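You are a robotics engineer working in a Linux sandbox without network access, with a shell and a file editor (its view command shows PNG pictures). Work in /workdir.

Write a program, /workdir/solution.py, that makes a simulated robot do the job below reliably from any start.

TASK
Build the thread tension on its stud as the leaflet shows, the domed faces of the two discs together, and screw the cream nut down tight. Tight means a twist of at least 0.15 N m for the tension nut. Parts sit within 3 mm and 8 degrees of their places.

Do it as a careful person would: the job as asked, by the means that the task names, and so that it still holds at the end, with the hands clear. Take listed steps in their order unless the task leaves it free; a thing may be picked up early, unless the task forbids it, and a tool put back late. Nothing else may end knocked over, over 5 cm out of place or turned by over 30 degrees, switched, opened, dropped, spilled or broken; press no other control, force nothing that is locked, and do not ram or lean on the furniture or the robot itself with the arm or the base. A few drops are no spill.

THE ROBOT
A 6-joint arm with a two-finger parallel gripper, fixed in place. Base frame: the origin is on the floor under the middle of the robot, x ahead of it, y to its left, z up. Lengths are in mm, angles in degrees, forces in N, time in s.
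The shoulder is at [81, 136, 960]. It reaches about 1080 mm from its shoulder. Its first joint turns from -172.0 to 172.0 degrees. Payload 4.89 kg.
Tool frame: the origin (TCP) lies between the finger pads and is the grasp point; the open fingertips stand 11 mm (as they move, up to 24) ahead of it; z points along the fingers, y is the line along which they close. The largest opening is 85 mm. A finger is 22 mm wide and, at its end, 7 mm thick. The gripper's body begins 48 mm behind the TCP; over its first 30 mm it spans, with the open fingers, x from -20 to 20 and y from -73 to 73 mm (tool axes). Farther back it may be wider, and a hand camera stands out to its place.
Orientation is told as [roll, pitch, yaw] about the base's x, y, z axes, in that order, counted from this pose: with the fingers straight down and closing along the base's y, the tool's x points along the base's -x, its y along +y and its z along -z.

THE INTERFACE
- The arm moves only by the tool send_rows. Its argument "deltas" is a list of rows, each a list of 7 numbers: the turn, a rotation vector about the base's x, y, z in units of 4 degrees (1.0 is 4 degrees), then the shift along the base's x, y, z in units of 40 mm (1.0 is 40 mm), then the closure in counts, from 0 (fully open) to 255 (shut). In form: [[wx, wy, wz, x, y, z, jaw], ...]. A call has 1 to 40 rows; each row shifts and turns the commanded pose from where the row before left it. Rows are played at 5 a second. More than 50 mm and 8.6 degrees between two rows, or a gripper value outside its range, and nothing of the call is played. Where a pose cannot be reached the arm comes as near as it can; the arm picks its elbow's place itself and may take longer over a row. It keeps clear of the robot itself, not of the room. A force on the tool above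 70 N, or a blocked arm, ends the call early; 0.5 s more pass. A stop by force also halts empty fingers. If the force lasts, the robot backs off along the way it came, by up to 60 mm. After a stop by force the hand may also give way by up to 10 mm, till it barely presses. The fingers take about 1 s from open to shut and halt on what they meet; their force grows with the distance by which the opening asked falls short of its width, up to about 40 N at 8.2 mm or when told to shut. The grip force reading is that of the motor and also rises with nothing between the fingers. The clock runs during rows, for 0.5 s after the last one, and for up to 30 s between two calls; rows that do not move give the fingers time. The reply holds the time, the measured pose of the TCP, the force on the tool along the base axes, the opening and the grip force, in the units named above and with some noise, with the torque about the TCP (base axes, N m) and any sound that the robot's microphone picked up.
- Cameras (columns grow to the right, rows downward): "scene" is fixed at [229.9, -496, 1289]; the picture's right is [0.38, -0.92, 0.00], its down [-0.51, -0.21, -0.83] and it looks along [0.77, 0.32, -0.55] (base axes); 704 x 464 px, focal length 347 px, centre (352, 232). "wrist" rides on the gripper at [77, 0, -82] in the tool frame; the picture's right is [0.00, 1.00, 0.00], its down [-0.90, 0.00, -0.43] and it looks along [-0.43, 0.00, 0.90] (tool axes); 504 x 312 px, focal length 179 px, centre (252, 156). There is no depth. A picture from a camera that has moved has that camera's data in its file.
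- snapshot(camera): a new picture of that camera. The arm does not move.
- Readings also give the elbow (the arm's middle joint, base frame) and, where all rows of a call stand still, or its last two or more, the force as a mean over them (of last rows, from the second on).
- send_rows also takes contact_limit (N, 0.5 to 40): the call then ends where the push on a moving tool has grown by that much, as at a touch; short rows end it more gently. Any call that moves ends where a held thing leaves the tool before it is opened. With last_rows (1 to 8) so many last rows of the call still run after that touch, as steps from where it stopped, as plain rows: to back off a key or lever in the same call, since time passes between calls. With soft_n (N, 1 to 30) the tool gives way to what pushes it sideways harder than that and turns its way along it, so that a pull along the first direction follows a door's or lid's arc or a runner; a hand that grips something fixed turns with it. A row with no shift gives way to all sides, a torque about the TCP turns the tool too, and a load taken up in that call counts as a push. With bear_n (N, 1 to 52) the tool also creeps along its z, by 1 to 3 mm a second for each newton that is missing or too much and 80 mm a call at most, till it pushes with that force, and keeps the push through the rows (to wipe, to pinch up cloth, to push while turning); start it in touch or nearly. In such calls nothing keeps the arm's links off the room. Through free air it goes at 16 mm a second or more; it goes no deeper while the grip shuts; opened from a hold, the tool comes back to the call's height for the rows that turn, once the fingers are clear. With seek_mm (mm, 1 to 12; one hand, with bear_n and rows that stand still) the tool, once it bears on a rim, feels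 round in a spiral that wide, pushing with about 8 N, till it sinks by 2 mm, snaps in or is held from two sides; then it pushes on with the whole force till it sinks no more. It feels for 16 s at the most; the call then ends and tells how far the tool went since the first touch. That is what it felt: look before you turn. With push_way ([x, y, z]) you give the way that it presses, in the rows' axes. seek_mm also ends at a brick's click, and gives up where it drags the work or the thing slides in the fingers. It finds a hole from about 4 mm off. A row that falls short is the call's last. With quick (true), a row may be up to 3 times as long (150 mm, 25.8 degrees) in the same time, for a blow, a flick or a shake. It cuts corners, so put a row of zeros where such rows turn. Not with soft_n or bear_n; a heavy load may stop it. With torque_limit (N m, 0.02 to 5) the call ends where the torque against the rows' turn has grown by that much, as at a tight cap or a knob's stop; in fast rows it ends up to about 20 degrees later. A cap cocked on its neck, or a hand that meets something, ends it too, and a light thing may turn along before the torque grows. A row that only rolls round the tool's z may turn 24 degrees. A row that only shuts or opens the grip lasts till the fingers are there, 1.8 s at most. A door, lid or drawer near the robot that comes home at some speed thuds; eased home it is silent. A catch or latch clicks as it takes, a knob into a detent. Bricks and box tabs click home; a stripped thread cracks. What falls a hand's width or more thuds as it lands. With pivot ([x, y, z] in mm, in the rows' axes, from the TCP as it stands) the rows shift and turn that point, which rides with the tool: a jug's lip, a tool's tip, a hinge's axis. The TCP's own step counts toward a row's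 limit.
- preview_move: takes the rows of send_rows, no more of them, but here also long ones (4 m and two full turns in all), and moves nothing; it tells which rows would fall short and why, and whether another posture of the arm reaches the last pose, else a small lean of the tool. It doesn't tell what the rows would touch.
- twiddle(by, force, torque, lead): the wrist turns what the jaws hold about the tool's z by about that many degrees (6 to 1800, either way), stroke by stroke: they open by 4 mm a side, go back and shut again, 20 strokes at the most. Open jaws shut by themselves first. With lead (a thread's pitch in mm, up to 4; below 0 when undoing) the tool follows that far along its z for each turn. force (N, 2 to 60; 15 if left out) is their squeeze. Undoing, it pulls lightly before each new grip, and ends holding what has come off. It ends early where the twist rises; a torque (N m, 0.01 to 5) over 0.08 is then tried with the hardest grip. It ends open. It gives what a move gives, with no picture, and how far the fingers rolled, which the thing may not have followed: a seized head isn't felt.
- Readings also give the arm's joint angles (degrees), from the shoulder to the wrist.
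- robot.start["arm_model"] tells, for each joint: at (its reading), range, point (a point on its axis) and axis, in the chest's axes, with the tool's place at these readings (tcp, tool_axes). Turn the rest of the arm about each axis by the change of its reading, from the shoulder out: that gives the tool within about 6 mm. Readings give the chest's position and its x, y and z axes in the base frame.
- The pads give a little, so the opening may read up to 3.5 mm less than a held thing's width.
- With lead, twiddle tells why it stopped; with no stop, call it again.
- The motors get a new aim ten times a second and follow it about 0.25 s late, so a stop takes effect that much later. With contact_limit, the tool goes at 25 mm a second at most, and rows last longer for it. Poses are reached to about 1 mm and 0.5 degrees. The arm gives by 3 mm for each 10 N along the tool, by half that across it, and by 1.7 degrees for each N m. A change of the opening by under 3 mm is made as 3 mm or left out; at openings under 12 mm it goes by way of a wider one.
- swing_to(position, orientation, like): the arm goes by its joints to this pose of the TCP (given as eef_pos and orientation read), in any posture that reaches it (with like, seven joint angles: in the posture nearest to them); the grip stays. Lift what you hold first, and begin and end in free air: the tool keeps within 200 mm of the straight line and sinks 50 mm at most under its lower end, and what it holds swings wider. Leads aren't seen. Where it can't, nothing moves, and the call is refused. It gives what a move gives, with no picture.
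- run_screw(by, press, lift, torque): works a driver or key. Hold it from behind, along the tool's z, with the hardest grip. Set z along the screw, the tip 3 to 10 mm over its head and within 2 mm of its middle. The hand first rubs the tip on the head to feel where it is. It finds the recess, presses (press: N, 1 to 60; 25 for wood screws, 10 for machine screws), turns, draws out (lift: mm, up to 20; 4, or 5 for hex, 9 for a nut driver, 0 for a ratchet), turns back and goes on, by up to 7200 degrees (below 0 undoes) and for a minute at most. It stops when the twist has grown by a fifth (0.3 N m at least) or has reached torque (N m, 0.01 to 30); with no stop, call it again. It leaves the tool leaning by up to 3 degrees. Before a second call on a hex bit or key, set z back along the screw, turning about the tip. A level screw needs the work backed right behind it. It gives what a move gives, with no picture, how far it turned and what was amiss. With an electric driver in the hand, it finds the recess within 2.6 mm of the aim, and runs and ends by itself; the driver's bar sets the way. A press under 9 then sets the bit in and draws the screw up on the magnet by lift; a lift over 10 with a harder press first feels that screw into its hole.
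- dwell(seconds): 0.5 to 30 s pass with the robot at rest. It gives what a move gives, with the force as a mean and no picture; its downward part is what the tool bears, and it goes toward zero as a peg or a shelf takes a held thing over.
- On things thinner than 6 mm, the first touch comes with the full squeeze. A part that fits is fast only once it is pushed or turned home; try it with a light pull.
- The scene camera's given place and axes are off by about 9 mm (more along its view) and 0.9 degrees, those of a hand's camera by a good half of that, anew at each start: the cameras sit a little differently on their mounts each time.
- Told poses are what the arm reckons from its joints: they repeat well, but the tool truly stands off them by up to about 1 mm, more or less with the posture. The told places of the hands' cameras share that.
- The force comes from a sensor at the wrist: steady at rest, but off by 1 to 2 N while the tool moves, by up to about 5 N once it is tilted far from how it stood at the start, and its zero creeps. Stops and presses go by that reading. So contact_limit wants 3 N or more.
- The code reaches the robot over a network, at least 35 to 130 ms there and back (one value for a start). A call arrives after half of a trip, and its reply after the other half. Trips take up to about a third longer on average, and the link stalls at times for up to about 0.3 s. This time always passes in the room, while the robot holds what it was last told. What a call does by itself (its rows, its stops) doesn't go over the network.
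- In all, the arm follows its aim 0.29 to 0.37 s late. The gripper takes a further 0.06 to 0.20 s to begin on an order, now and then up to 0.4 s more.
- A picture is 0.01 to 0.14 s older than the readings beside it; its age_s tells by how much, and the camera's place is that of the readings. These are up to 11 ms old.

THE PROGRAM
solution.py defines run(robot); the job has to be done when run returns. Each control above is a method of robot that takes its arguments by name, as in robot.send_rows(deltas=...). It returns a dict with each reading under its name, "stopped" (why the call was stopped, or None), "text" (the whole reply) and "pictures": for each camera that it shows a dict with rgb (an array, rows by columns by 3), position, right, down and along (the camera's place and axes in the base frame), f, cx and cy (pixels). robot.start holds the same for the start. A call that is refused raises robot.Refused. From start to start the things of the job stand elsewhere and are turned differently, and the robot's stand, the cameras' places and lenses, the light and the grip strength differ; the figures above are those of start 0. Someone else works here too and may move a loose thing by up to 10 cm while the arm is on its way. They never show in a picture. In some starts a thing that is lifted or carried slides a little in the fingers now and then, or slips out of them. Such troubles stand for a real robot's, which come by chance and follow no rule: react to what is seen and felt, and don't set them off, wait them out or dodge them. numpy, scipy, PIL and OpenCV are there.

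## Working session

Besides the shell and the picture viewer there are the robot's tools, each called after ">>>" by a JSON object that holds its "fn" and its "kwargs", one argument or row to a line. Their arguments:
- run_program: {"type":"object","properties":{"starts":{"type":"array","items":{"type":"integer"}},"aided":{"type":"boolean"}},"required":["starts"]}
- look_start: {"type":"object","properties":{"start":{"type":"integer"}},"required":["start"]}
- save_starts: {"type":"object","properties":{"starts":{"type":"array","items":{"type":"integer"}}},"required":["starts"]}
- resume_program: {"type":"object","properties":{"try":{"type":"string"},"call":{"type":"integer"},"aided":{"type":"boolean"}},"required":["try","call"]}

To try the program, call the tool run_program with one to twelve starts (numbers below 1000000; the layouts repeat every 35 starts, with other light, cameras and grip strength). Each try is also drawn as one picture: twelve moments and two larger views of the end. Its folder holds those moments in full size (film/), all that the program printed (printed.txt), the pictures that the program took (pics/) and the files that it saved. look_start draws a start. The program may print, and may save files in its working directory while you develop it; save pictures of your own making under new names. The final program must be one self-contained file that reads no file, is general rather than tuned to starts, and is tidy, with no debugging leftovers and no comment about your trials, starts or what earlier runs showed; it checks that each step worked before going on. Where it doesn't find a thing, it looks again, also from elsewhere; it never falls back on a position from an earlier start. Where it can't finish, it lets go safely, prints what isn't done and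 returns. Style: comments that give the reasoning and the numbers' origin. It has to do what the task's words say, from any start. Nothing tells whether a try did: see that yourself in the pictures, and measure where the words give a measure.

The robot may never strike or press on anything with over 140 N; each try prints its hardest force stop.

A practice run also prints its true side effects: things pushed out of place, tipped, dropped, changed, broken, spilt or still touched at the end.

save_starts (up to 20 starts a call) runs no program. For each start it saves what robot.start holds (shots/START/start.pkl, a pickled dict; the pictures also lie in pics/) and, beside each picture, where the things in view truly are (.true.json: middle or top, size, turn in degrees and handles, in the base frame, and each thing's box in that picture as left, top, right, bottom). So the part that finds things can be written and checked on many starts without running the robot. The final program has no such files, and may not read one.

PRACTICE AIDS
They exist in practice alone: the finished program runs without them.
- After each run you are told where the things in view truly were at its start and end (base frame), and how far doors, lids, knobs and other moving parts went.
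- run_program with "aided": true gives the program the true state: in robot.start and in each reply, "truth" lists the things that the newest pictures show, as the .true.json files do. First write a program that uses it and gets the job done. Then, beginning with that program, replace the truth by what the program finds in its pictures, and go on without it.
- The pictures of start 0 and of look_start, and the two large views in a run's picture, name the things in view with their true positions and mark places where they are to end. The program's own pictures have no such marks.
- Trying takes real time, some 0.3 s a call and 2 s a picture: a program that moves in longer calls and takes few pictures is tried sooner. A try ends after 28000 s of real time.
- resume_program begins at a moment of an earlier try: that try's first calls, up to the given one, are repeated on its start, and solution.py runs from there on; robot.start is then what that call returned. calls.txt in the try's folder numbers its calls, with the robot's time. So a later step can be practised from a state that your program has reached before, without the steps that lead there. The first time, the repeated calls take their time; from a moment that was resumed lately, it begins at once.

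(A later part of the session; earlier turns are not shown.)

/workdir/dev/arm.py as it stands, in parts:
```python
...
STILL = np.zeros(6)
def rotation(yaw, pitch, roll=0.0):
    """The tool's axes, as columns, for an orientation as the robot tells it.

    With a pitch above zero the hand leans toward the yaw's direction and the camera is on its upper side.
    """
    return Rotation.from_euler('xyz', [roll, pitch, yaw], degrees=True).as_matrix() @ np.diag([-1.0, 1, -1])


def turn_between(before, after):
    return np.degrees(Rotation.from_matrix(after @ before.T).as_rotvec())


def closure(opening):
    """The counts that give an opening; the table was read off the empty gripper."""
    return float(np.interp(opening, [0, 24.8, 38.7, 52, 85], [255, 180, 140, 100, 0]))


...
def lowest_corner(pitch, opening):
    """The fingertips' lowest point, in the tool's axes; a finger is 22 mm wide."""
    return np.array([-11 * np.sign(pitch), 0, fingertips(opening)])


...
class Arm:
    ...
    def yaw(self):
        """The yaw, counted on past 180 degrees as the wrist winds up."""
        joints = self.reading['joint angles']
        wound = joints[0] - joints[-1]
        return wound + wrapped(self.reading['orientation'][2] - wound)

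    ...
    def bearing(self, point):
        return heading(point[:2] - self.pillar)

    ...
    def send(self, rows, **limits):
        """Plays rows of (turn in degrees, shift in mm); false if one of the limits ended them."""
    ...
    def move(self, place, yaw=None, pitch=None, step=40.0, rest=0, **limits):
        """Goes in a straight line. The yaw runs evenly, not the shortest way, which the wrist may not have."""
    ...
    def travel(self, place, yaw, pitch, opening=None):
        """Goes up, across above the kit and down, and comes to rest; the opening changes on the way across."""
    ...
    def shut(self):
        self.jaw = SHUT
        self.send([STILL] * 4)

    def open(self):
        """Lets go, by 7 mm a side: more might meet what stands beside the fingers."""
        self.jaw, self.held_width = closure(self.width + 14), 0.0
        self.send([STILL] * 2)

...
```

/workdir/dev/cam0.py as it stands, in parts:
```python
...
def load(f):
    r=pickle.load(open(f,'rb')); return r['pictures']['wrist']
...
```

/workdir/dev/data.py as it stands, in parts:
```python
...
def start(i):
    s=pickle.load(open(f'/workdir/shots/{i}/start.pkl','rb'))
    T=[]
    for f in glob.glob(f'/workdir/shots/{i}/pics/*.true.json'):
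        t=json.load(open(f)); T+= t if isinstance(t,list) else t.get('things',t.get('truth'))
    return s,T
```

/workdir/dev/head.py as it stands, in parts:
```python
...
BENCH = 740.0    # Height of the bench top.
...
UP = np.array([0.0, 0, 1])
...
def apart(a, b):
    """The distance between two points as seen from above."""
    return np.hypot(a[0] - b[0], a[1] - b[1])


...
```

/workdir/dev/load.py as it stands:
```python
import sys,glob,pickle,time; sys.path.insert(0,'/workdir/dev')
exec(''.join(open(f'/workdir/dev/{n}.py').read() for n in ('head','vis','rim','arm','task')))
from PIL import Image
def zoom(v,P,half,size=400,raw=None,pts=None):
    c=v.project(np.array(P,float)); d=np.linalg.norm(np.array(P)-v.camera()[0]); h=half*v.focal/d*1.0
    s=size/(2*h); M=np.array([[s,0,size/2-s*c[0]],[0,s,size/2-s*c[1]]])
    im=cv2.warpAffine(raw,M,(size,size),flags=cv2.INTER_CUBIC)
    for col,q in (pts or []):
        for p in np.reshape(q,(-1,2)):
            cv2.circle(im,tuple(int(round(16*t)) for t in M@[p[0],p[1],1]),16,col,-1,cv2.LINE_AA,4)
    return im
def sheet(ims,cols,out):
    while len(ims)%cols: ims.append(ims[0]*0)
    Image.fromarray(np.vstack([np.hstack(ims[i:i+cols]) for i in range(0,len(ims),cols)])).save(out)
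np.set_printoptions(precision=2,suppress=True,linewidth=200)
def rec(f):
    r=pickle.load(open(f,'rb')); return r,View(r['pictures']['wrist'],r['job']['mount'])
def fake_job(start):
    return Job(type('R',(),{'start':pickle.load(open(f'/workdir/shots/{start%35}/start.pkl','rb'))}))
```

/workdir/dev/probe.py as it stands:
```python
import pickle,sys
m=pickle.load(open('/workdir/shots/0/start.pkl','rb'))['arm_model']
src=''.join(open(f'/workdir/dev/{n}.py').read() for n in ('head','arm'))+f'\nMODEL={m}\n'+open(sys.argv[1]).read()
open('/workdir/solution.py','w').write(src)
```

```bash
cd /workdir && cat > dev/lg.sh <<'EOF'
#!/bin/bash
# lg.sh run from-pattern count
grep -n "" runs/$1/log.txt | sed -n "$2" | sed -e 's/stopped in row \([0-9]*\): the force on the tool changed.*/row\1 contact/' -e 's/stopped in row [0-9]*: it sank.*/sank/' -e 's/\.00\b//g' -e 's/\(\.[0-9]\)[0-9]\b/\1/g' | grep -v -E "^[0-9]+:(likeness|relocate|take|fit |choose -> None)" | cut -c1-${3:-190}
EOF
chmod +x dev/lg.sh; grep -n DROP runs/024_start0/log.txt; dev/lg.sh 024_start0 8,75p
```

```text
7:DROP check_spring_barrel [ 700.4 -469.9 873.9]
43:DROP felt_washer [ 852.5 -482.2 873.6]
8:choose -> (0, [ 718.7 -486.2 843.1], 113.5, 30)
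9:  > MISHAP 42.1 (715.4, -487.5, 873) (0, 29.9, 113.6) F (-1.5, 0.1, 0.1) w 0 31.8  
10:let_go -> None
11:choose -> (0.2, [ 593.8 -366.7 781.0], 116.3, 30)
14:choose -> (0.2, [ 593.4 -366.0 781.0], 116.4, 30)
17:inspect check_spring_barrel [ 695.9 -376. 750. ] -> (0.9, [ 695.9 -376. 750. ], [-0.9 -0.0 0.0]) truth 018_look_at (([ 696. -376. 750.], 90))
18:search check_spring_barrel -> (0.9, [ 695.9 -376. 750. ], [-0.9 -0.0 0.0]) truth 018_look_at (([ 696. -376. 750.], 90))
19:choose -> (146.9, [ 692.4 -376.3 765.9], 5.2, -32.4)
20:  > shut 92.7 (692.7, -376.5, 765.9) (-0.1, -32.5, 5.5) F (-0.5, -1.2, 0.7) w 22.1 39.2  
21:grip check_spring_barrel [ 695.9 -376. 750. ] (146.9, [ 692.4 -376.3 765.9], 5.2, -32.4) 32 False -> True
22:choose -> (0, [ 739.6 -392.2 764.0], 89.9, 55.1)
23:set_down 89.9 55.1 -> None
24:turn_over check_spring_barrel [ 695.9 -376. 750. ] [-0.9 -0.0 0.0] 87.5 -> True
25:inspect check_spring_barrel [ 744.4 -400.5 743. ] -> (1, [ 744.1 -400.2 746. ], [0. 0. 1.]) truth 026_look_at (([ 745. -400. 746.], 0))
26:search check_spring_barrel -> (1, [ 744.1 -400.2 746. ], [0. 0. 1.]) truth 026_look_at (([ 745. -400. 746.], 0))
27:choose -> (0.0, [ 744.1 -400.2 763.7], 120, 0)
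28:  > shut 141.5 (744.1, -400.6, 764.2) (-0.1, -0.3, 119.9) F (-0.2, -0.0, 0.0) w 22.1 39.6  
29:grip check_spring_barrel [ 744.1 -400.2 746. ] (0.0, [ 744.1 -400.2 763.7], 120, 0) 32 False -> True
30:fetch check_spring_barrel -> True
31:choose -> (0, [ 719.2 -488.2 850.2 ], 113.5, 0)
32:  > STOP 151.3 (716.1, -489.9, 850.4) (-0.1, 0.1, 113.3) F (-0.1, -0.4, 0.2) w 22.1 39.7 row17 contact
33:  > seek 166.6 (720, -488, 795.1) (-0.2, 0, 113.3) F (-0.0, 0.4, 0.2) w 22.1 40 sank
34:feel_down check_spring_barrel 86 764.4 -> (30.7, True)
36:sees_on_stud check_spring_barrel -> True truth 027_sees_on_stud (([ 720. -488. 777.], 0))
38:choose -> (5.3, [ 901.4 -478.3 780.9 ], 100.9, 30)
40:  > shut 179.3 (901.1, -479.2, 781.5) (-0.1, 29.9, 101.3) F (-1.8, 0.7, 1.1) w 26.4 39.6  
41:grip felt_washer [ 901.7 -480.9 766. ] (5.3, [ 901.2 -478.7 780.9 ], 100.9, 30) 42 False -> True
43:DROP felt_washer [ 852.5 -482.2 873.6]
44:choose -> (0, [ 718.4 -486.4 843.5 ], 113.5, 30)
45:  > MISHAP 186.5 (715.4, -487.6, 872.7) (-0.3, 30.5, 113.2) F (-1.6, 0.5, -0.5) w 0 28.6  
46:let_go -> None
47:choose -> (5.3, [ 901.4 -478.3 780.9 ], 100.9, 30)
50:choose -> (5.3, [ 901.2 -478.1 780.9 ], 100.9, 30)
53:inspect felt_washer [ 875.3 -575.5 742. ] -> (0.9, [ 875.1 -575.7 742. ], [0. 0. 1.]) truth 039_look_at (([ 877. -577. 742.], 0))
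54:search felt_washer -> (0.9, [ 875.1 -575.7 742. ], [0. 0. 1.]) truth 039_look_at (([ 877. -577. 742.], 0))
55:choose -> (264.9, [ 870.6 -568.1 764.4], 120, 45)
56:grip felt_washer [ 875.1 -575.7 742. ] (264.9, [ 870.6 -568.1 764.4], 120, 45) 38 True -> False
57:fetch RAISED Mishap('it could not be gripped')
58:let_go -> None
59:choose -> (76.8, [ 899.4 -480.1 780.9 ], -187.0, 30)
62:choose -> (76.8, [ 899.7 -480.3 780.9 ], -187.0, 30)
65:inspect felt_washer [ 876.8 -577.5 739. ] -> (0.9, [ 874.8 -576.0 742. ], [0. 0. 1.]) truth 050_look_at (([ 877. -577. 742.], 0))
66:search felt_washer -> (0.9, [ 874.8 -576.0 742. ], [0. 0. 1.]) truth 050_look_at (([ 877. -577. 742.], 0))
67:choose -> (411.3, [ 870.4 -568.3 764.4], 120, 45)
68:  > shut 317.1 (848.5, -559, 766.2) (-4, -14.6, 28.2) F (-0.3, -0.1, 0.1) w 0 32.1  
69:grip felt_washer [ 874.8 -576.0 742. ] (411.3, [ 870.4 -568.3 764.4], 120, 45) 38 True -> True
70:fetch RAISED Mishap('it could not be gripped')
71:let_go -> None
72:choose -> (76.8, [ 899.7 -480.3 780.9 ], -187.0, 30)
75:choose -> (76.8, [ 899.5 -480.3 780.9 ], -187, 30)
```

```bash
cd /workdir && for s in 5 9 15; do echo == $s; n=$(grep -n "DROP disc" runs/024_start$s/log.txt | head -1 | cut -d: -f1); dev/lg.sh 024_start$s "$n,\$p" 175 | grep -v -E "let_go|RAISED|search.*truth.*\]|^[0-9]+:choose" | head -${N:-32}; done
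```

```text
== 5
90:DROP disc_with_its_dome_up [382.1 605.9 872.8]
92:  > MISHAP 401.6 (387.2, 664.4, 873.4) (0, 30, -146.2) F (0.2, 0.3, -0.9) w 0 28  
100:inspect disc_with_its_dome_up [397.5 603.3 750. ] -> (0.6, [397.0 602.3 747. ], [ 0.0 -0.5 0.8]) truth 068_look_at (([398. 604. 745.], 163), ([265. 799. 766.], 180))
103:  > STOP 452.3 (397.3, 601, 775.3) (0.2, 30.1, -80.4) F (0.5, -0.1, -0.3) w 37.5 0 row4 contact
104:grip disc_with_its_dome_up [397.0 602.3 747. ] (358.6, [397.3 600.1 770.9 ], -80.3, 30) 38 False -> False
113:inspect disc_with_its_dome_up [398.5 603.8 743. ] -> (0.6, [397.0 601.3 748. ], [-0.0 -0.4 0.8]) truth 079_look_at (([398. 604. 745.], 163), ([265. 799. 766.], 180))
116:  > STOP 503 (397.9, 601.8, 784.8) (-0.2, -0.2, 171.9) F (-0.8, -0.6, 0.9) w 38.1 0 row2 contact
117:grip disc_with_its_dome_up [397.0 601.3 748. ] (338.9, [397.0 601.3 773.3], 171.8, 0) 38 False -> False
126:inspect disc_with_its_dome_up [398.5 603.3 748.5 ] -> (0.6, [397.0 603.8 746. ], [ 0. 0.6 -0.8 ]) truth 090_look_at (([398. 604. 745.], 163), ([265. 799. 766.], 180))
129:turn_over disc_with_its_dome_up [397.0 603.8 746. ] [ 0. 0.6 -0.8 ] 142.6 -> False
131:  > shut 559.1 (396.9, 601.1, 769.8) (0.3, 30, -89.7) F (0.0, 0.4, 0.2) w 28 34.6  
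132:grip disc_with_its_dome_up [397.0 603.8 746. ] (380.9, [397. 601.6 769.9 ], -90.1, 30) 38 False -> True
134:  > STOP 571.4 (309.1, 672.6, 769.5) (0.1, 29.9, 60.3) F (-1.3, 0.5, 1.1) w 28 35.1 row10 contact
135:set_down 0.3 30 -> None
136:inspect disc_with_its_dome_up [305.8 669.1 745.5 ] -> (0.5, [308.8 669.3 742. ], [-0. -0. -1.]) truth 098_look_at (([308. 670. 742.], 180), ([265. 799. 766.], 180))
139:  > STOP 615.7 (302.4, 667.2, 764.7) (0.3, -40.1, 19.6) F (0.1, 0.8, -0.4) w 37.2 0.1 row17 contact
140:  > shut 618.7 (302.4, 667, 766) (0.4, -40.1, 20) F (0.2, 1.1, -0.1) w 27.7 35.1  
141:grip disc_with_its_dome_up [308.8 669.3 742. ] (69.7, [302.5 667.0 765.1], 20, -40) 38 True -> True
143:  > STOP 632 (278, 667.5, 794.1) (-2.2, 68.6, -171.5) F (1, 1.9, -2.1) w 26.9 34.9 stopped in row 6: the arm was blocked (forearm on something outside); the commanded pose
144:set_down 180.1 68 -> None
145:turn_over disc_with_its_dome_up [308.8 669.3 742. ] [-0. -0. -1.] 180 -> True
146:inspect disc_with_its_dome_up [314.8 671.6 741. ] -> (0.6, [316.3 670.1 742. ], [-0. -0. -1.]) truth 106_look_at ()
147:search disc_with_its_dome_up -> (0.6, [316.3 670.1 742. ], [-0. -0. -1.]) truth 106_look_at ()
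149:  > STOP 675.6 (310.5, 667.2, 764.8) (0.1, -40.1, 20) F (0, 1.4, 0.1) w 37.5 0.1 row17 contact
150:  > shut 681 (310.9, 667.7, 765.6) (-0.4, -40.2, 20.3) F (-0.0, 1.3, -0.7) w 28 34.7  
151:grip disc_with_its_dome_up [316.3 670.1 742. ] (69.6, [310. 667.8 765.1], 20, -40) 38 True -> True
153:  > STOP 694.5 (278.5, 667.8, 793.6) (-1.7, 68.4, -171.2) F (0.9, 1.4, -1.9) w 28 34.6 stopped in row 6: the arm was blocked (forearm on something outside); the commanded 
154:set_down 180.1 68 -> None
155:turn_over disc_with_its_dome_up [316.3 670.1 742. ] [-0. -0. -1.] 180 -> True
156:inspect disc_with_its_dome_up [274.3 676.0 738. ] -> (0.7, [276.5 675.5 742. ], [0. 0. 1.]) truth 114_look_at (([276. 675. 742.], 0), ([265. 799. 766.], 180))
159:  > STOP 731.4 (276.7, 675.4, 762.9) (0, 0.2, -129.9) F (-0.4, 0.9, 1.1) w 37.5 0 row17 contact
160:  > shut 734.8 (276.7, 675.7, 768.2) (-0.1, 0.3, -129.9) F (-1.1, -0.5, 7.8) w 0 24.4  
== 9
64:DROP disc_with_its_dome_up [ 659.9 -415.3 873.5]
66:  > MISHAP 233.1 (716.2, -437.2, 872.9) (0.2, 29.9, 116.1) F (1.2, -1.9, -0.4) w 0 31.2  
74:inspect disc_with_its_dome_up [ 642.9 -466.3 741.5 ] -> (0.6, [ 642.9 -466.3 742. ], [-0. -0. -1.]) truth 044_look_at ()
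75:search disc_with_its_dome_up -> (0.6, [ 642.9 -466.3 742. ], [-0. -0. -1.]) truth 044_look_at ()
77:  > STOP 286.1 (636.2, -466.6, 764.6) (0.2, -40, -0.4) F (-0.6, 0.4, 1.8) w 38 0.3 row18 contact
78:  > shut 289.4 (636, -466.6, 765.7) (0.2, -40, -0.4) F (-0.9, -0.1, 0.5) w 26.5 38.6  
79:grip disc_with_its_dome_up [ 642.9 -466.3 742. ] (117.8, [ 636.1 -466.3 765.1], 0, -40) 38 True -> True
81:set_down 89.9 68 -> None
82:turn_over disc_with_its_dome_up [ 642.9 -466.3 742. ] [-0. -0. -1.] 180 -> True
83:inspect disc_with_its_dome_up [ 722.9 -339.9 744. ] -> (0.8, [ 721.9 -342.6 742. ], [0. 0. 1.]) truth 052_look_at ()
84:search disc_with_its_dome_up -> (0.8, [ 721.9 -342.6 742. ], [0. 0. 1.]) truth 052_look_at ()
86:  > STOP 341.3 (722.4, -342.9, 762.9) (0.1, 0.3, 119.7) F (-0.2, -0.9, 0.4) w 37.5 0 row19 contact
87:  > shut 344.9 (722.8, -343, 767.8) (0, 0.4, 119.7) F (-0.6, -0.2, 6.2) w 0 29.1  
88:grip disc_with_its_dome_up [ 721.9 -342.6 742. ] (0.6, [ 721.9 -342.6 763.5], 120, 0) 38 True -> True
97:inspect disc_with_its_dome_up [ 726.4 -339.4 740. ] -> (0.8, [ 724.9 -340.9 742. ], [0. 0. 1.]) truth 063_look_at ()
98:search disc_with_its_dome_up -> (0.8, [ 724.9 -340.9 742. ], [0. 0. 1.]) truth 063_look_at ()
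100:  > STOP 399.9 (724.9, -341.1, 763) (-0.2, 0.2, 89.8) F (0.7, -0.6, -0.1) w 37.5 0.1 row18 contact
101:  > MISHAP 402.5 (724.9, -340.9, 768.2) (-0.2, 0.2, 89.8) F (-0.6, 0.3, 3.1) w 0 28.6 stopped in row 1: the force on the tool passed its limit at 70 N (the readings are fr
111:inspect disc_with_its_dome_up [ 728.9 -339.9 743. ] -> (0.8, [ 729.2 -341.6 742. ], [0. 0. 1.]) truth 074_look_at ()
112:search disc_with_its_dome_up -> (0.8, [ 729.2 -341.6 742. ], [0. 0. 1.]) truth 074_look_at ()
114:  > STOP 455.8 (728.8, -341.5, 762.7) (0, -0.1, 90.1) F (0, -1, 0.1) w 37.5 0.3 row19 contact
115:  > shut 459.4 (729.2, -341.9, 768) (0, -0.1, 90.1) F (-2.2, 0.6, 8.0) w 0 28.9  
116:grip disc_with_its_dome_up [ 729.2 -341.6 742. ] (10.4, [ 729.2 -341.6 763.5], 90, 0) 38 True -> True
125:inspect disc_with_its_dome_up [ 733.9 -341.9 738.5 ] -> (0.8, [ 733.4 -342.4 741.5 ], [-0.0 0.0 1. ]) truth 085_look_at ()
126:search disc_with_its_dome_up -> (0.8, [ 733.4 -342.4 741.5 ], [-0.0 0.0 1. ]) truth 085_look_at ()
128:  > STOP 515.6 (733.9, -343.1, 762.9) (0, -0.1, 59.7) F (-0.8, -1, 0.3) w 38 0 row17 contact
129:  > shut 519 (734, -342.4, 768.2) (-0.2, -0.1, 59.7) F (-1.2, -0.1, 5.8) w 0 29.4  
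130:grip disc_with_its_dome_up [ 733.4 -342.4 741.5 ] (15.7, [ 733.4 -342.4 762.0], 60, 0) 38 True -> True
139:inspect disc_with_its_dome_up [ 739.4 -342.9 735.5 ] -> (0.8, [ 738.4 -344.9 741.5 ], [-0.0 0.0 1. ]) truth 096_look_at ()
140:search disc_with_its_dome_up -> (0.8, [ 738.4 -344.9 741.5 ], [-0.0 0.0 1. ]) truth 096_look_at ()
142:  > STOP 578.8 (738.8, -344.9, 762.7) (0, 0.1, 30.2) F (0.3, -0.9, 0.2) w 37.5 0 row16 contact
143:  > shut 582.2 (738.8, -344.6, 768.1) (-0.1, 0, 29.7) F (-1.1, 0.1, 6.2) w 0 29  
== 15
101:DROP disc_with_its_dome_up [ 632.3 -393.5 873.3]
103:  > MISHAP 442.5 (715.8, -436.7, 872.9) (0.2, 29.9, 116.4) F (1.6, 1.6, -0.5) w 0 33.7  
111:search disc_with_its_dome_up -> None truth 075_look_at ()
112:fetch disc_with_its_dome_up -> False
114:sees_on_stud disc_with_its_dome_up -> False truth 077_sees_on_stud ()
122:search disc_with_its_dome_up -> None truth 085_look_at ()
123:fetch disc_with_its_dome_up -> False
125:sees_on_stud disc_with_its_dome_up -> False truth 087_sees_on_stud ()
133:inspect disc_with_its_dome_up [ 607.8 -392.1 762. ] -> (0.7, [ 609.8 -391.6 763. ], [-0.4 0.3 0.8]) truth 098_look_at ()
134:search disc_with_its_dome_up -> (0.7, [ 609.8 -391.6 763. ], [-0.4 0.3 0.8]) truth 098_look_at ()
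136:  > shut 573.3 (611.6, -393, 791.9) (0, 30, -33.2) F (0.0, 0.1, 3.2) w 0 31.5  
137:grip disc_with_its_dome_up [ 609.8 -391.6 763. ] (256.6, [ 611.7 -392.9 791.8], -33.2, 30) 38 False -> True
146:search disc_with_its_dome_up -> None truth 106_look_at ()
147:fetch disc_with_its_dome_up -> False
149:sees_on_stud disc_with_its_dome_up -> False truth 108_sees_on_stud ()
157:search disc_with_its_dome_up -> None truth 116_look_at ()
158:fetch disc_with_its_dome_up -> False
160:sees_on_stud disc_with_its_dome_up -> False truth 118_sees_on_stud ()
```

```bash
cd /workdir && awk '$2>326 && $2<343' runs/024_start9/calls.txt | tr '\n' ';'; cat > dev/x4.py <<'EOF'
def run(robot):
    robot.start.setdefault('arm_model', MODEL)
    arm = Arm(robot)
    def where(c):
        arm.travel(np.r_[c[:2] + [0, 5], BENCH + 90], 120, 10, 60)
        r = robot.snapshot(camera='wrist')
        t = sorted([t for t in r.get('truth') or [] if 'disc' in t['name']], key=lambda t: apart(t['centre'], c))
        if t and apart(t[0]['centre'], c) < 40: return np.array(t[0]['centre'], float), t[0]['tilt']
        print('no truth', len(r.get('truth') or [])); return c, None
    c = np.array([722., -342.6, 742])
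    for pitch, press, slow, opening in ((0, 0, 0, 38), (0, 1.0, 1, 34), (30, 0, 0, 38), (30, 1.0, 1, 34), (0, 2, 0, 34), (15, 0.5, 0, 34)):
        c, tilt = where(c)
        place = np.r_[c[:2], BENCH] - rotation(120, pitch) @ lowest_corner(pitch, 26.4)
        arm.travel(place + 12 * UP, 120, pitch, opening)
        arm.move(place - 4 * UP, step=1, rest=1, contact_limit=3)
        z0 = arm.place[2]
        arm.send([STILL] * 3, bear_n=2 + press * 2, push_way=[0, 0, -1])
        z1, f1 = arm.place[2], arm.reading.get('mean force')
        try:
            if slow:
                for w in (31, 28, 25):
                    arm.jaw = closure(w); arm.send([STILL] * 2)
            arm.shut()
        except Mishap as m: print('mishap', m)
        print(pitch, press, slow, opening, 'c', c, tilt, 'plan', place[2].round(1), 'touch', z0, z1, f1, 'shut', arm.place[2], arm.reading.get('mean force'), 'w', arm.width)
        arm.move(arm.place + 15 * UP, step=3, rest=2); w = arm.width
        print('     lifted w', w)
        if w > 5: arm.move(arm.place - 14 * UP, step=2, rest=1, contact_limit=3)
        arm.jaw = closure(40); arm.send([STILL] * 3)
    print(where(c))
EOF
python3 dev/probe.py dev/x4.py
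```

```text
190 326.7 s send_rows;191 326.8 s snapshot;192 330.8 s send_rows;193 330.9 s snapshot;194 333.5 s send_rows;195 335.1 s send_rows;196 336.9 s send_rows;197 341.3 s send_rows;198 342.5 s send_rows;
```

>>> {"fn": "resume_program", "kwargs": {
  "try": "024_start9",
  "call": 194,
  "aided": true
}}

```text
start 9: the program crashed; ended at 446 s after 66 calls; force stops 0; side effects: none; picture: runs/025_start9/film.png
truly, at the start (base frame, mm): check spring barrel middle [537.0, -307.0, 770.0], turned 169.0 degrees; tension disc middle [525.0, -365.0, 766.0], turned 169.0 degrees; tension nut middle [859.0, -431.0, 770.0], turned -178.0 degrees; blue plug middle [235.0, -499.0, 747.0], turned 180.0 degrees; yellow plug middle [285.0, -507.0, 748.0], turned -180.0 degrees; yellow lead middle [340.0, -374.0, 743.0]; yellow plug middle [395.0, -507.0, 748.0], turned 180.0 degrees
truly, at the end (base frame, mm): 
no truth 0
mishap stopped in row 1: the held thing left the tool; the commanded pose is now the measured one
0 0 0 38 c [ 722.  -342.6  742. ] None plan 763.6 touch 763.0 763.0 [-0.58, 0.19, 2.1] shut 768.0 [-2.01, -0.4, 7.2] w 0.0
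     lifted w 0.0
no truth 0
mishap stopped in row 2: the held thing left the tool; the commanded pose is now the measured one
0 1.0 1 34 c [ 722.  -342.6  742. ] None plan 763.6 touch 763.3 763.2 [-0.66, 0.75, 3.67] shut 765.2 [-1.49, 0.0, 8.6] w 25.2
     lifted w 24.8
no truth 0
30 0 0 38 c [ 722.  -342.6  742. ] None plan 765.9 touch 765.4 765.3 [2.05, -1.63, 2.14] shut 766.2 [1.18, -1.01, 4.66] w 26.5
     lifted w 26.5
no truth 0
30 1.0 1 34 c [ 722.  -342.6  742. ] None plan 765.9 touch 765.6 765.6 [0.27, -1.59, 4.48] shut 766.2 [0.03, -1.08, 6.49] w 26.5
     lifted w 26.5
no truth 0
0 2 0 34 c [ 722.  -342.6  742. ] None plan 763.6 touch 763.2 763.2 [-1.3, 0.13, 4.99] shut 768.1 [-1.95, 0.6, 13.25] w 0.0
Traceback (most recent call last):
  File "solution.py", line 302, in run
    arm.move(arm.place + 15 * UP, step=3, rest=2); w = arm.width
    ~~~~~~~~^^^^^^^^^^^^^^^^^^^^^^^^^^^^^^^^^^^^^
  File "solution.py", line 220, in move
    return self.send([np.r_[spin, shift / count] for spin in turns] + [STILL] * rest, **limits)
           ~~~~~~~~~^^^^^^^^^^^^^^^^^^^^^^^^^^^^^^^^^^^^^^^^^^^^^^^^^^^^^^^^^^^^^^^^^^^^^^^^^^^
  File "solution.py", line 206, in send
    raise Mishap(self.reading['stopped'])
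<run_path>.Mishap: stopped in row 5: the held thing left the tool; the commanded pose is now the measured one
```

```bash
cd /workdir && cat > dev/t20.py <<'EOF'
exec(open('/workdir/dev/load.py').read())
job=fake_job(5); arm=job.arm
for k,v in arm.model.items(): print(k,np.array(v).tolist())
print(arm.chest)
def ik(arm,place,yaw,pitch):
    model, goal = arm.model, rotation(yaw, pitch)
    angles = np.array(model['at'], float)
    angles[0] += arm.bearing(place) - arm.bearing(arm.chest + model['tcp'])
    angles[-1] = angles[0] - yaw
    for _ in range(30):
        spin, shift, screws = np.eye(3), arm.chest, []
        for axis, point, change in zip(model['axis'], model['point'], angles - model['at']):
            axis, point = spin @ axis, spin @ point + shift
            joint = Rotation.from_rotvec(np.radians(change) * axis).as_matrix()
            spin, shift = joint @ spin, joint @ (shift - point) + point
            screws.append((axis, point))
        tcp = spin @ model['tcp'] + shift
        miss = np.r_[place - tcp, 5 * turn_between(spin @ np.transpose(model['tool_axes']), goal)]
        if np.linalg.norm(miss) < 0.5: return angles,np.array([p for a,p in screws])
        rates = np.array([np.r_[np.radians(np.cross(axis, tcp - point)), 5 * axis] for axis, point in screws]).T
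        change = rates.T @ np.linalg.solve(rates @ rates.T + 0.05 * np.eye(6), miss)
        angles += change / max(1, abs(change).max() / 20)
if __name__=='__main__':
    for p,y,t in (((278,667.5,794),188.5,68.6),((278,667.5,765),188.5,68.6),((438,718,797),212,30),((360,931,781),215,30),((375,551,781),202,30),((302,667,765),20,-40)):
        a,P=ik(arm,np.array(p,float),y,t); print(p,y,t,a,'levels',P[3:,2]-BENCH); print('    ',P[4:].round().tolist())
EOF
python3 dev/t20.py
```

```text
at [-0.85, -0.42, 0.0, 99.51, 99.13, 90.01, -0.86]
range [[-170.0, 170.0], [-95.0, 112.0], [0.0, 0.0], [2.0, 164.0], [-66.0, 273.0], [-170.0, 170.0], [-175.0, 175.0]]
point [[60.0, 0.0, 0.0], [62.1, 138.0, 0.0], [62.1, 138.0, 0.0], [57.0, 7.0, 425.0], [444.0, 1.3, 363.1], [445.9, 128.3, 363.1], [546.0, 126.8, 263.1]]
axis [[0.0, 0.0, 1.0], [0.0149, 0.9999, 0.0], [0.0, 0.0, 0.0], [0.0149, 0.9999, 0.0], [-0.0149, -0.9999, 0.0], [-0.9999, 0.0149, -0.0007], [0.0007, -0.0002, -1.0]]
slides [False, False, False, False, False, False, False]
tcp [546.1, 126.7, 121.1]
tool_axes [[-1.0, -0.0002, -0.0007], [-0.0002, 1.0, -0.0002], [0.0007, -0.0002, -1.0]]
[  0.2   0.  960.1]
(278, 667.5, 794) 188.5 68.6 [  78.26   60.8     0.     92.89  195.13  150.87 -135.3 ] levels [427.46  76.11  76.12 105.81]
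     [[164.0, 535.0, 816.0], [40.0, 561.0, 816.0], [147.0, 648.0, 846.0]]
(278, 667.5, 765) 188.5 68.6 [  78.26   64.34    0.     91.3   197.08  150.87 -135.3 ] levels [404.18  47.12  47.13  76.82]
     [[164.0, 535.0, 787.0], [40.0, 561.0, 787.0], [147.0, 648.0, 817.0]]
(438, 718, 797) 212 30 [  56.28   50.13    0.     83.92  161.81  101.86 -158.66] levels [492.57 220.07 220.07 180.01]
     [[392.0, 510.0, 960.0], [286.0, 580.0, 960.0], [378.0, 680.0, 920.0]]
(360, 931, 781) 215 30 [  68.17   75.3     0.     32.67  133.77  105.87 -150.49] levels [327.97 207.08 207.08 163.97]
     [[345.0, 730.0, 947.0], [227.0, 778.0, 947.0], [302.0, 890.0, 904.0]]
(375, 551, 781) 202 30 [  53.92   37.8     0.    115.31  179.21  105.33 -151.65] levels [555.96 206.4  206.4  163.75]
     [[312.0, 358.0, 946.0], [210.0, 433.0, 946.0], [309.0, 524.0, 904.0]]
(302, 667, 765) 20 -40 [ 68.69  48.87   0.   100.63 178.48 118.87  41.08] levels [499.69 161.96 161.97 133.78]
     [[242.0, 486.0, 902.0], [124.0, 532.0, 902.0], [216.0, 636.0, 874.0]]
```

```bash
cd /workdir && ls runs/024_start5/film; cat start0/pics/000_scene.json | head -c 400; echo; cat runs/024_start5/pics/000_scene.json | head -c 400; awk '$2>626 && $2<636' runs/024_start5/calls.txt | tr '\n' ';'
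```

```text
00_0s.png
01_38s.png
02_61s.png
03_103s.png
04_151s.png
05_216s.png
06_272s.png
07_381s.png
08_525s.png
09_690s.png
10_766s.png
11_856s.png
{"position": [229.9, -496.0, 1289.0], "right": [0.3819, -0.9242, 0.0], "down": [-0.5086, -0.2102, -0.8349], "along": [0.7717, 0.3188, -0.5504], "f": 347.2, "cx": 352.0, "cy": 232.0, "age_s": 0.09}
{"position": [228.8, -641.8, 1451.5], "right": [0.6806, -0.7327, 0.0], "down": [-0.2551, -0.237, -0.9374], "along": [0.6868, 0.638, -0.3482], "f": 279.8, "cx": 352.0, "cy": 232.0, "age_s": 0.073}355 627.9 s send_rows;356 629.6 s send_rows;357 632.0 s send_rows;358 633.5 s send_rows;359 634.8 s send_rows;
```

View /workdir/runs/024_start5/film.png

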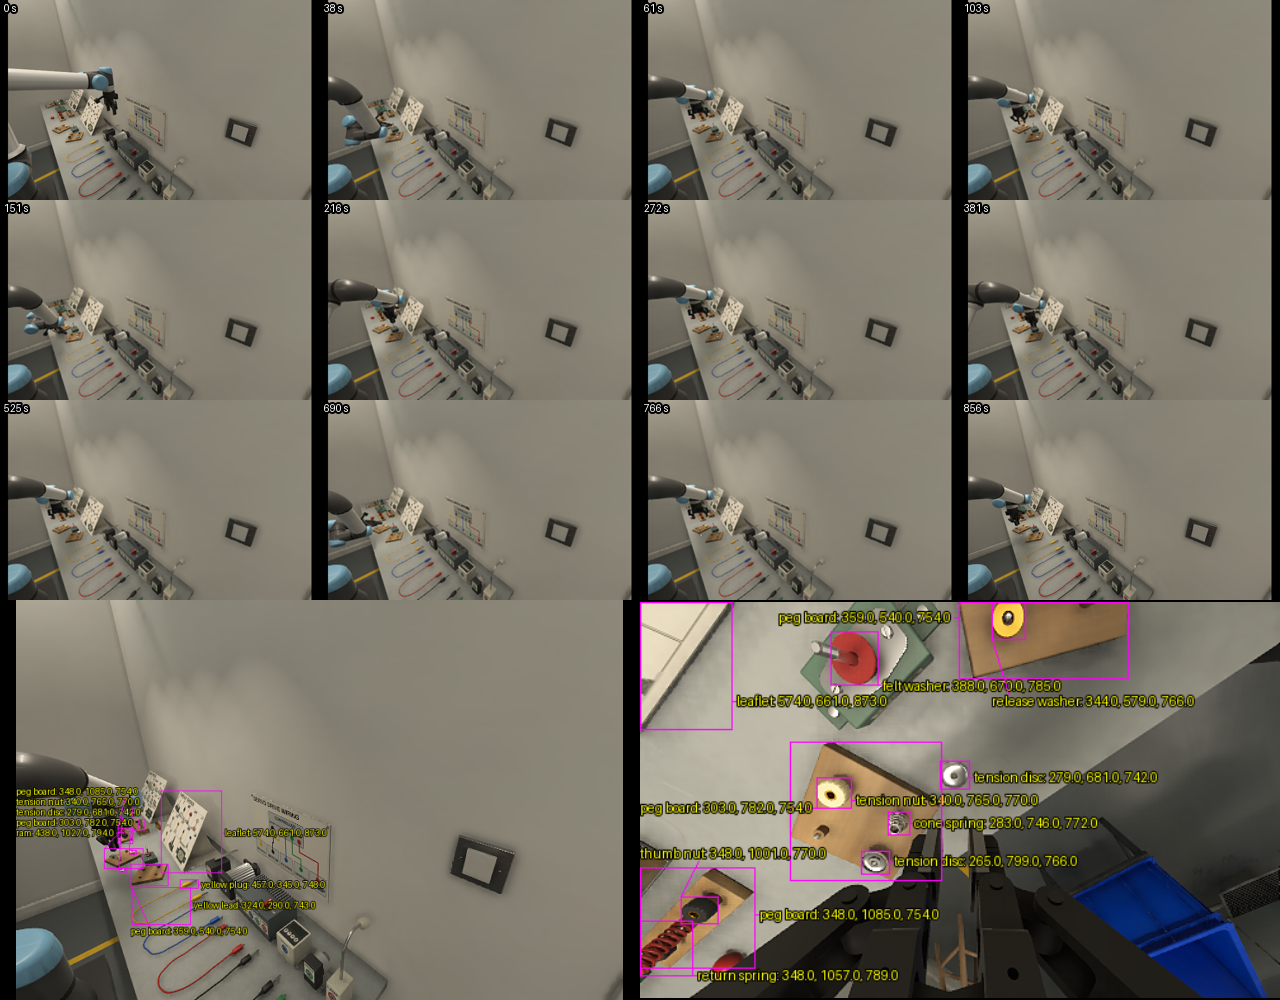

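```bash
cd /workdir && cat > dev/t21.py <<'EOF'
exec(open('/workdir/dev/t20.py').read().split("job=fake_job")[0])
src=open('/workdir/dev/t20.py').read(); exec(src[src.index('def ik'):src.index("if __name__")])
job=fake_job(0); arm=job.arm
for f in sorted(glob.glob('runs/024_start0/0[345]*.pkl'))[6:23]:
    r=pickle.load(open(f,'rb'))['arm']; print(f[-16:],r['time'],r['eef_pos'],r['orientation'],r['joint angles'], [l for l in r['text'].split('\n') if 'short' in l or 'reach' in l])
for z in (764,778,799,873):
    a,P=ik(arm,np.array([870.6,-568.1,z]),120,45); print(z,a,P[3:,2]-BENCH)
EOF
python3 dev/t21.py | cut -c1-260; awk '($2>232 && $2<255)||($2>298 && $2<320)' runs/024_start0/calls.txt | tr '\n' ';'
```

```text
/036_look_at.pkl 210.5 [728.7, -403.7, 1000.0] [0.0, 0.2, -31.1] [-41.0, 41.2, 0.0, 54.3, 95.3, 90.1, -9.9] []
/037_look_at.pkl 215.9 [847.7, -518.6, 872.7] [0.0, -20.2, -85.2] [-37.8, 68.9, 0.0, 26.6, 109.4, 104.7, 45.6] []
/038_look_at.pkl 219.7 [812.5, -568.2, 872.6] [0.1, -20.1, 14.5] [-49.9, 68.2, 0.0, 26.6, 103.7, 71.9, -63.0] []
/039_look_at.pkl 221.1 [815.0, -558.1, 872.3] [-0.3, -13.6, 27.8] [-48.1, 79.3, 0.0, 1.5, 84.5, 76.9, -75.5] ['out of reach, approached as far as the arm can: row 3 (row 3: joint 3 at its end (1 is at the shoulder); short by 5.0 mm and 8.0 degrees)']
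rt0/040_take.pkl 249.9 [843.1, -540.2, 850.4] [-3.5, -7.7, -0.4] [-43.4, 79.0, 0.0, 5.8, 92.8, 87.4, -42.5] ['out of reach, approached as far as the arm can: row 1 (row 1: joint 3 at its end (1 is at the shoulder); short by 2.0 mm and 4.0 degrees)']
/041_look_at.pkl 252.6 [841.4, -539.0, 872.6] [-3.5, -7.7, -0.4] [-43.4, 79.7, 0.0, 1.2, 89.0, 87.3, -42.6] ['out of reach, approached as far as the arm can: row 1 (row 1: joint 3 at its end (1 is at the shoulder); short by 11.0 mm and 8.0 degrees)']
rt0/042_take.pkl 255.7 [840.9, -534.3, 871.2] [-3.6, -6.7, -8.3] [-42.7, 79.3, 0.0, 2.1, 89.0, 89.2, -34.1] ['out of reach, approached as far as the arm can: row 1 (row 1: joint 3 at its end (1 is at the shoulder); short by 3.0 mm and 4.0 degrees)']
/043_look_at.pkl 260.2 [774.7, -356.0, 910.4] [0.1, 30.2, 119.2] [-31.9, 39.5, 0.0, 83.5, 149.9, 104.1, -154.5] []
/044_look_at.pkl 262.6 [765.4, -364.0, 939.3] [0.1, 19.8, 78.9] [-31.4, 43.0, 0.0, 64.1, 114.2, 108.5, -111.4] []
/045_look_at.pkl 265.0 [713.4, -391.0, 909.9] [-0.3, 9.9, 38.6] [-37.9, 43.1, 0.0, 64.5, 105.5, 99.7, -76.4] []
/046_look_at.pkl 268.0 [802.7, -423.1, 909.5] [0.4, -5.0, -31.1] [-39.0, 52.8, 0.0, 48.2, 105.9, 89.0, -7.9] []
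/047_look_at.pkl 269.8 [727.9, -403.3, 1000.9] [-0.2, 0.0, -31.1] [-41.0, 41.0, 0.0, 54.6, 95.5, 90.2, -9.9] []
/048_look_at.pkl 275.2 [849.9, -521.6, 872.6] [0.1, -19.9, -85.2] [-37.9, 70.1, 0.0, 24.2, 108.1, 104.4, 45.5] []
/049_look_at.pkl 279.0 [814.7, -569.6, 872.7] [-0.2, -19.9, 14.6] [-49.7, 68.8, 0.0, 25.4, 103.3, 72.2, -62.9] []
/050_look_at.pkl 280.3 [816.5, -562.4, 872.2] [-0.3, -14.8, 25.6] [-48.4, 78.6, 0.0, 3.4, 86.5, 75.8, -73.4] ['out of reach, approached as far as the arm can: row 2 (row 2: joint 3 at its end (1 is at the shoulder); short by 2.0 mm and 4.0 degrees)']
rt0/051_take.pkl 323.8 [850.5, -544.2, 848.4] [-4.2, -9.2, -2.5] [-43.3, 80.3, 0.0, 4.2, 94.2, 87.2, -40.2] ['out of reach, approached as far as the arm can: row 1 (row 1: joint 3 at its end (1 is at the shoulder); short by 2.0 mm and 4.0 degrees)']
/052_look_at.pkl 326.4 [848.6, -542.6, 872.7] [-4.3, -9.4, -2.5] [-43.3, 79.8, 0.0, 1.6, 91.4, 87.2, -40.2] ['out of reach, approached as far as the arm can: row 1 (row 1: joint 3 at its end (1 is at the shoulder); short by 10.0 mm and 8.0 degrees)']
764 [ -39.28   76.36    0.     43.19  162.64  104.49 -165.02] [320.24 126.82 126.82 124.4 ]
778 [ -39.28   75.03    0.     43.79  161.9   104.49 -165.02] [329.83 140.82 140.82 138.4 ]
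799 [ -39.28   73.03    0.     44.66  160.79  104.48 -165.03] [344.09 161.85 161.85 159.45]
873 [ -39.28   67.12    0.     45.29  155.5   104.49 -165.03] [385.3  235.8  235.81 233.39]
145 234.4 s send_rows;146 238.1 s send_rows;147 243.6 s send_rows;148 245.1 s send_rows;149 246.2 s send_rows;150 247.5 s send_rows;151 249.0 s send_rows;152 249.9 s send_rows;153 250.0 s snapshot;154 251.0 s send_rows;155 252.6 s send_rows;156 252.6 s snapshot;157 254.8 s send_rows;180 302.2 s send_rows;181 310.9 s send_rows;182 312.2 s send_rows;183 313.1 s send_rows;184 314.0 s send_rows;185 315.0 s send_rows;186 317.1 s send_rows;187 318.6 s send_rows;188 319.9 s send_rows;
```

```bash
cd /workdir && cat > dev/t22.py <<'EOF'
exec(open('/workdir/dev/load.py').read())
n=0
for f in sorted(glob.glob('runs/01[4789]*/*.pkl')+glob.glob('runs/02*/*.pkl')):
    r=pickle.load(open(f,'rb')).get('arm')
    if not r: continue
    n+=1
    if 'out of reach' in r.get('text','') and '024_start0' not in f: print(f,[l[40:140] for l in r['text'].split('\n') if 'out of reach' in l])
print(n, [k for k in pickle.load(open('runs/024_start0/039_look_at.pkl','rb'))['arm']])
ims=[]
for f in sorted(glob.glob('runs/024_start15/09[5-8]*.pkl')):
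    r,v=rec(f); ims.append(zoom(v,[610,-392,763],45,300,r['pictures']['wrist']['rgb']))
sheet(ims,4,'dev/m1.png')
EOF
python3 dev/t22.py | cut -c1-400 | tail -20
```

```text
runs/017_start23/09_kit.pkl ["rm can: row 4 (row 4: the arm would meet the robot's body; short by 27.0 mm and 5.0 degrees)"]
runs/018_start25/86_look.pkl ['rm can: row 2 (row 2: joint 3 at its end (1 is at the shoulder); short by 4.0 mm and 8.0 degrees)']
runs/018_start25/87_look.pkl ['rm can: row 1 (row 1: joint 3 at its end (1 is at the shoulder); short by 4.0 mm and 7.0 degrees)']
runs/018_start29/65_look.pkl ['rm can: row 3 (row 3: joint 3 at its end (1 is at the shoulder); short by 5.0 mm and 6.0 degrees)']
runs/018_start29/66_look.pkl ['rm can: row 1 (row 1: joint 3 at its end (1 is at the shoulder); short by 7.0 mm and 7.0 degrees)']
1768 ['stopped', 'text', 'time', 'eef_pos', 'orientation', 'force', 'moment', 'gripper_width', 'grip_force', 'joint angles', 'elbow', 'out of reach, approached as far as the arm can', "joints allow a turn about the tool's z of", 'chest position', 'chest axes']
```

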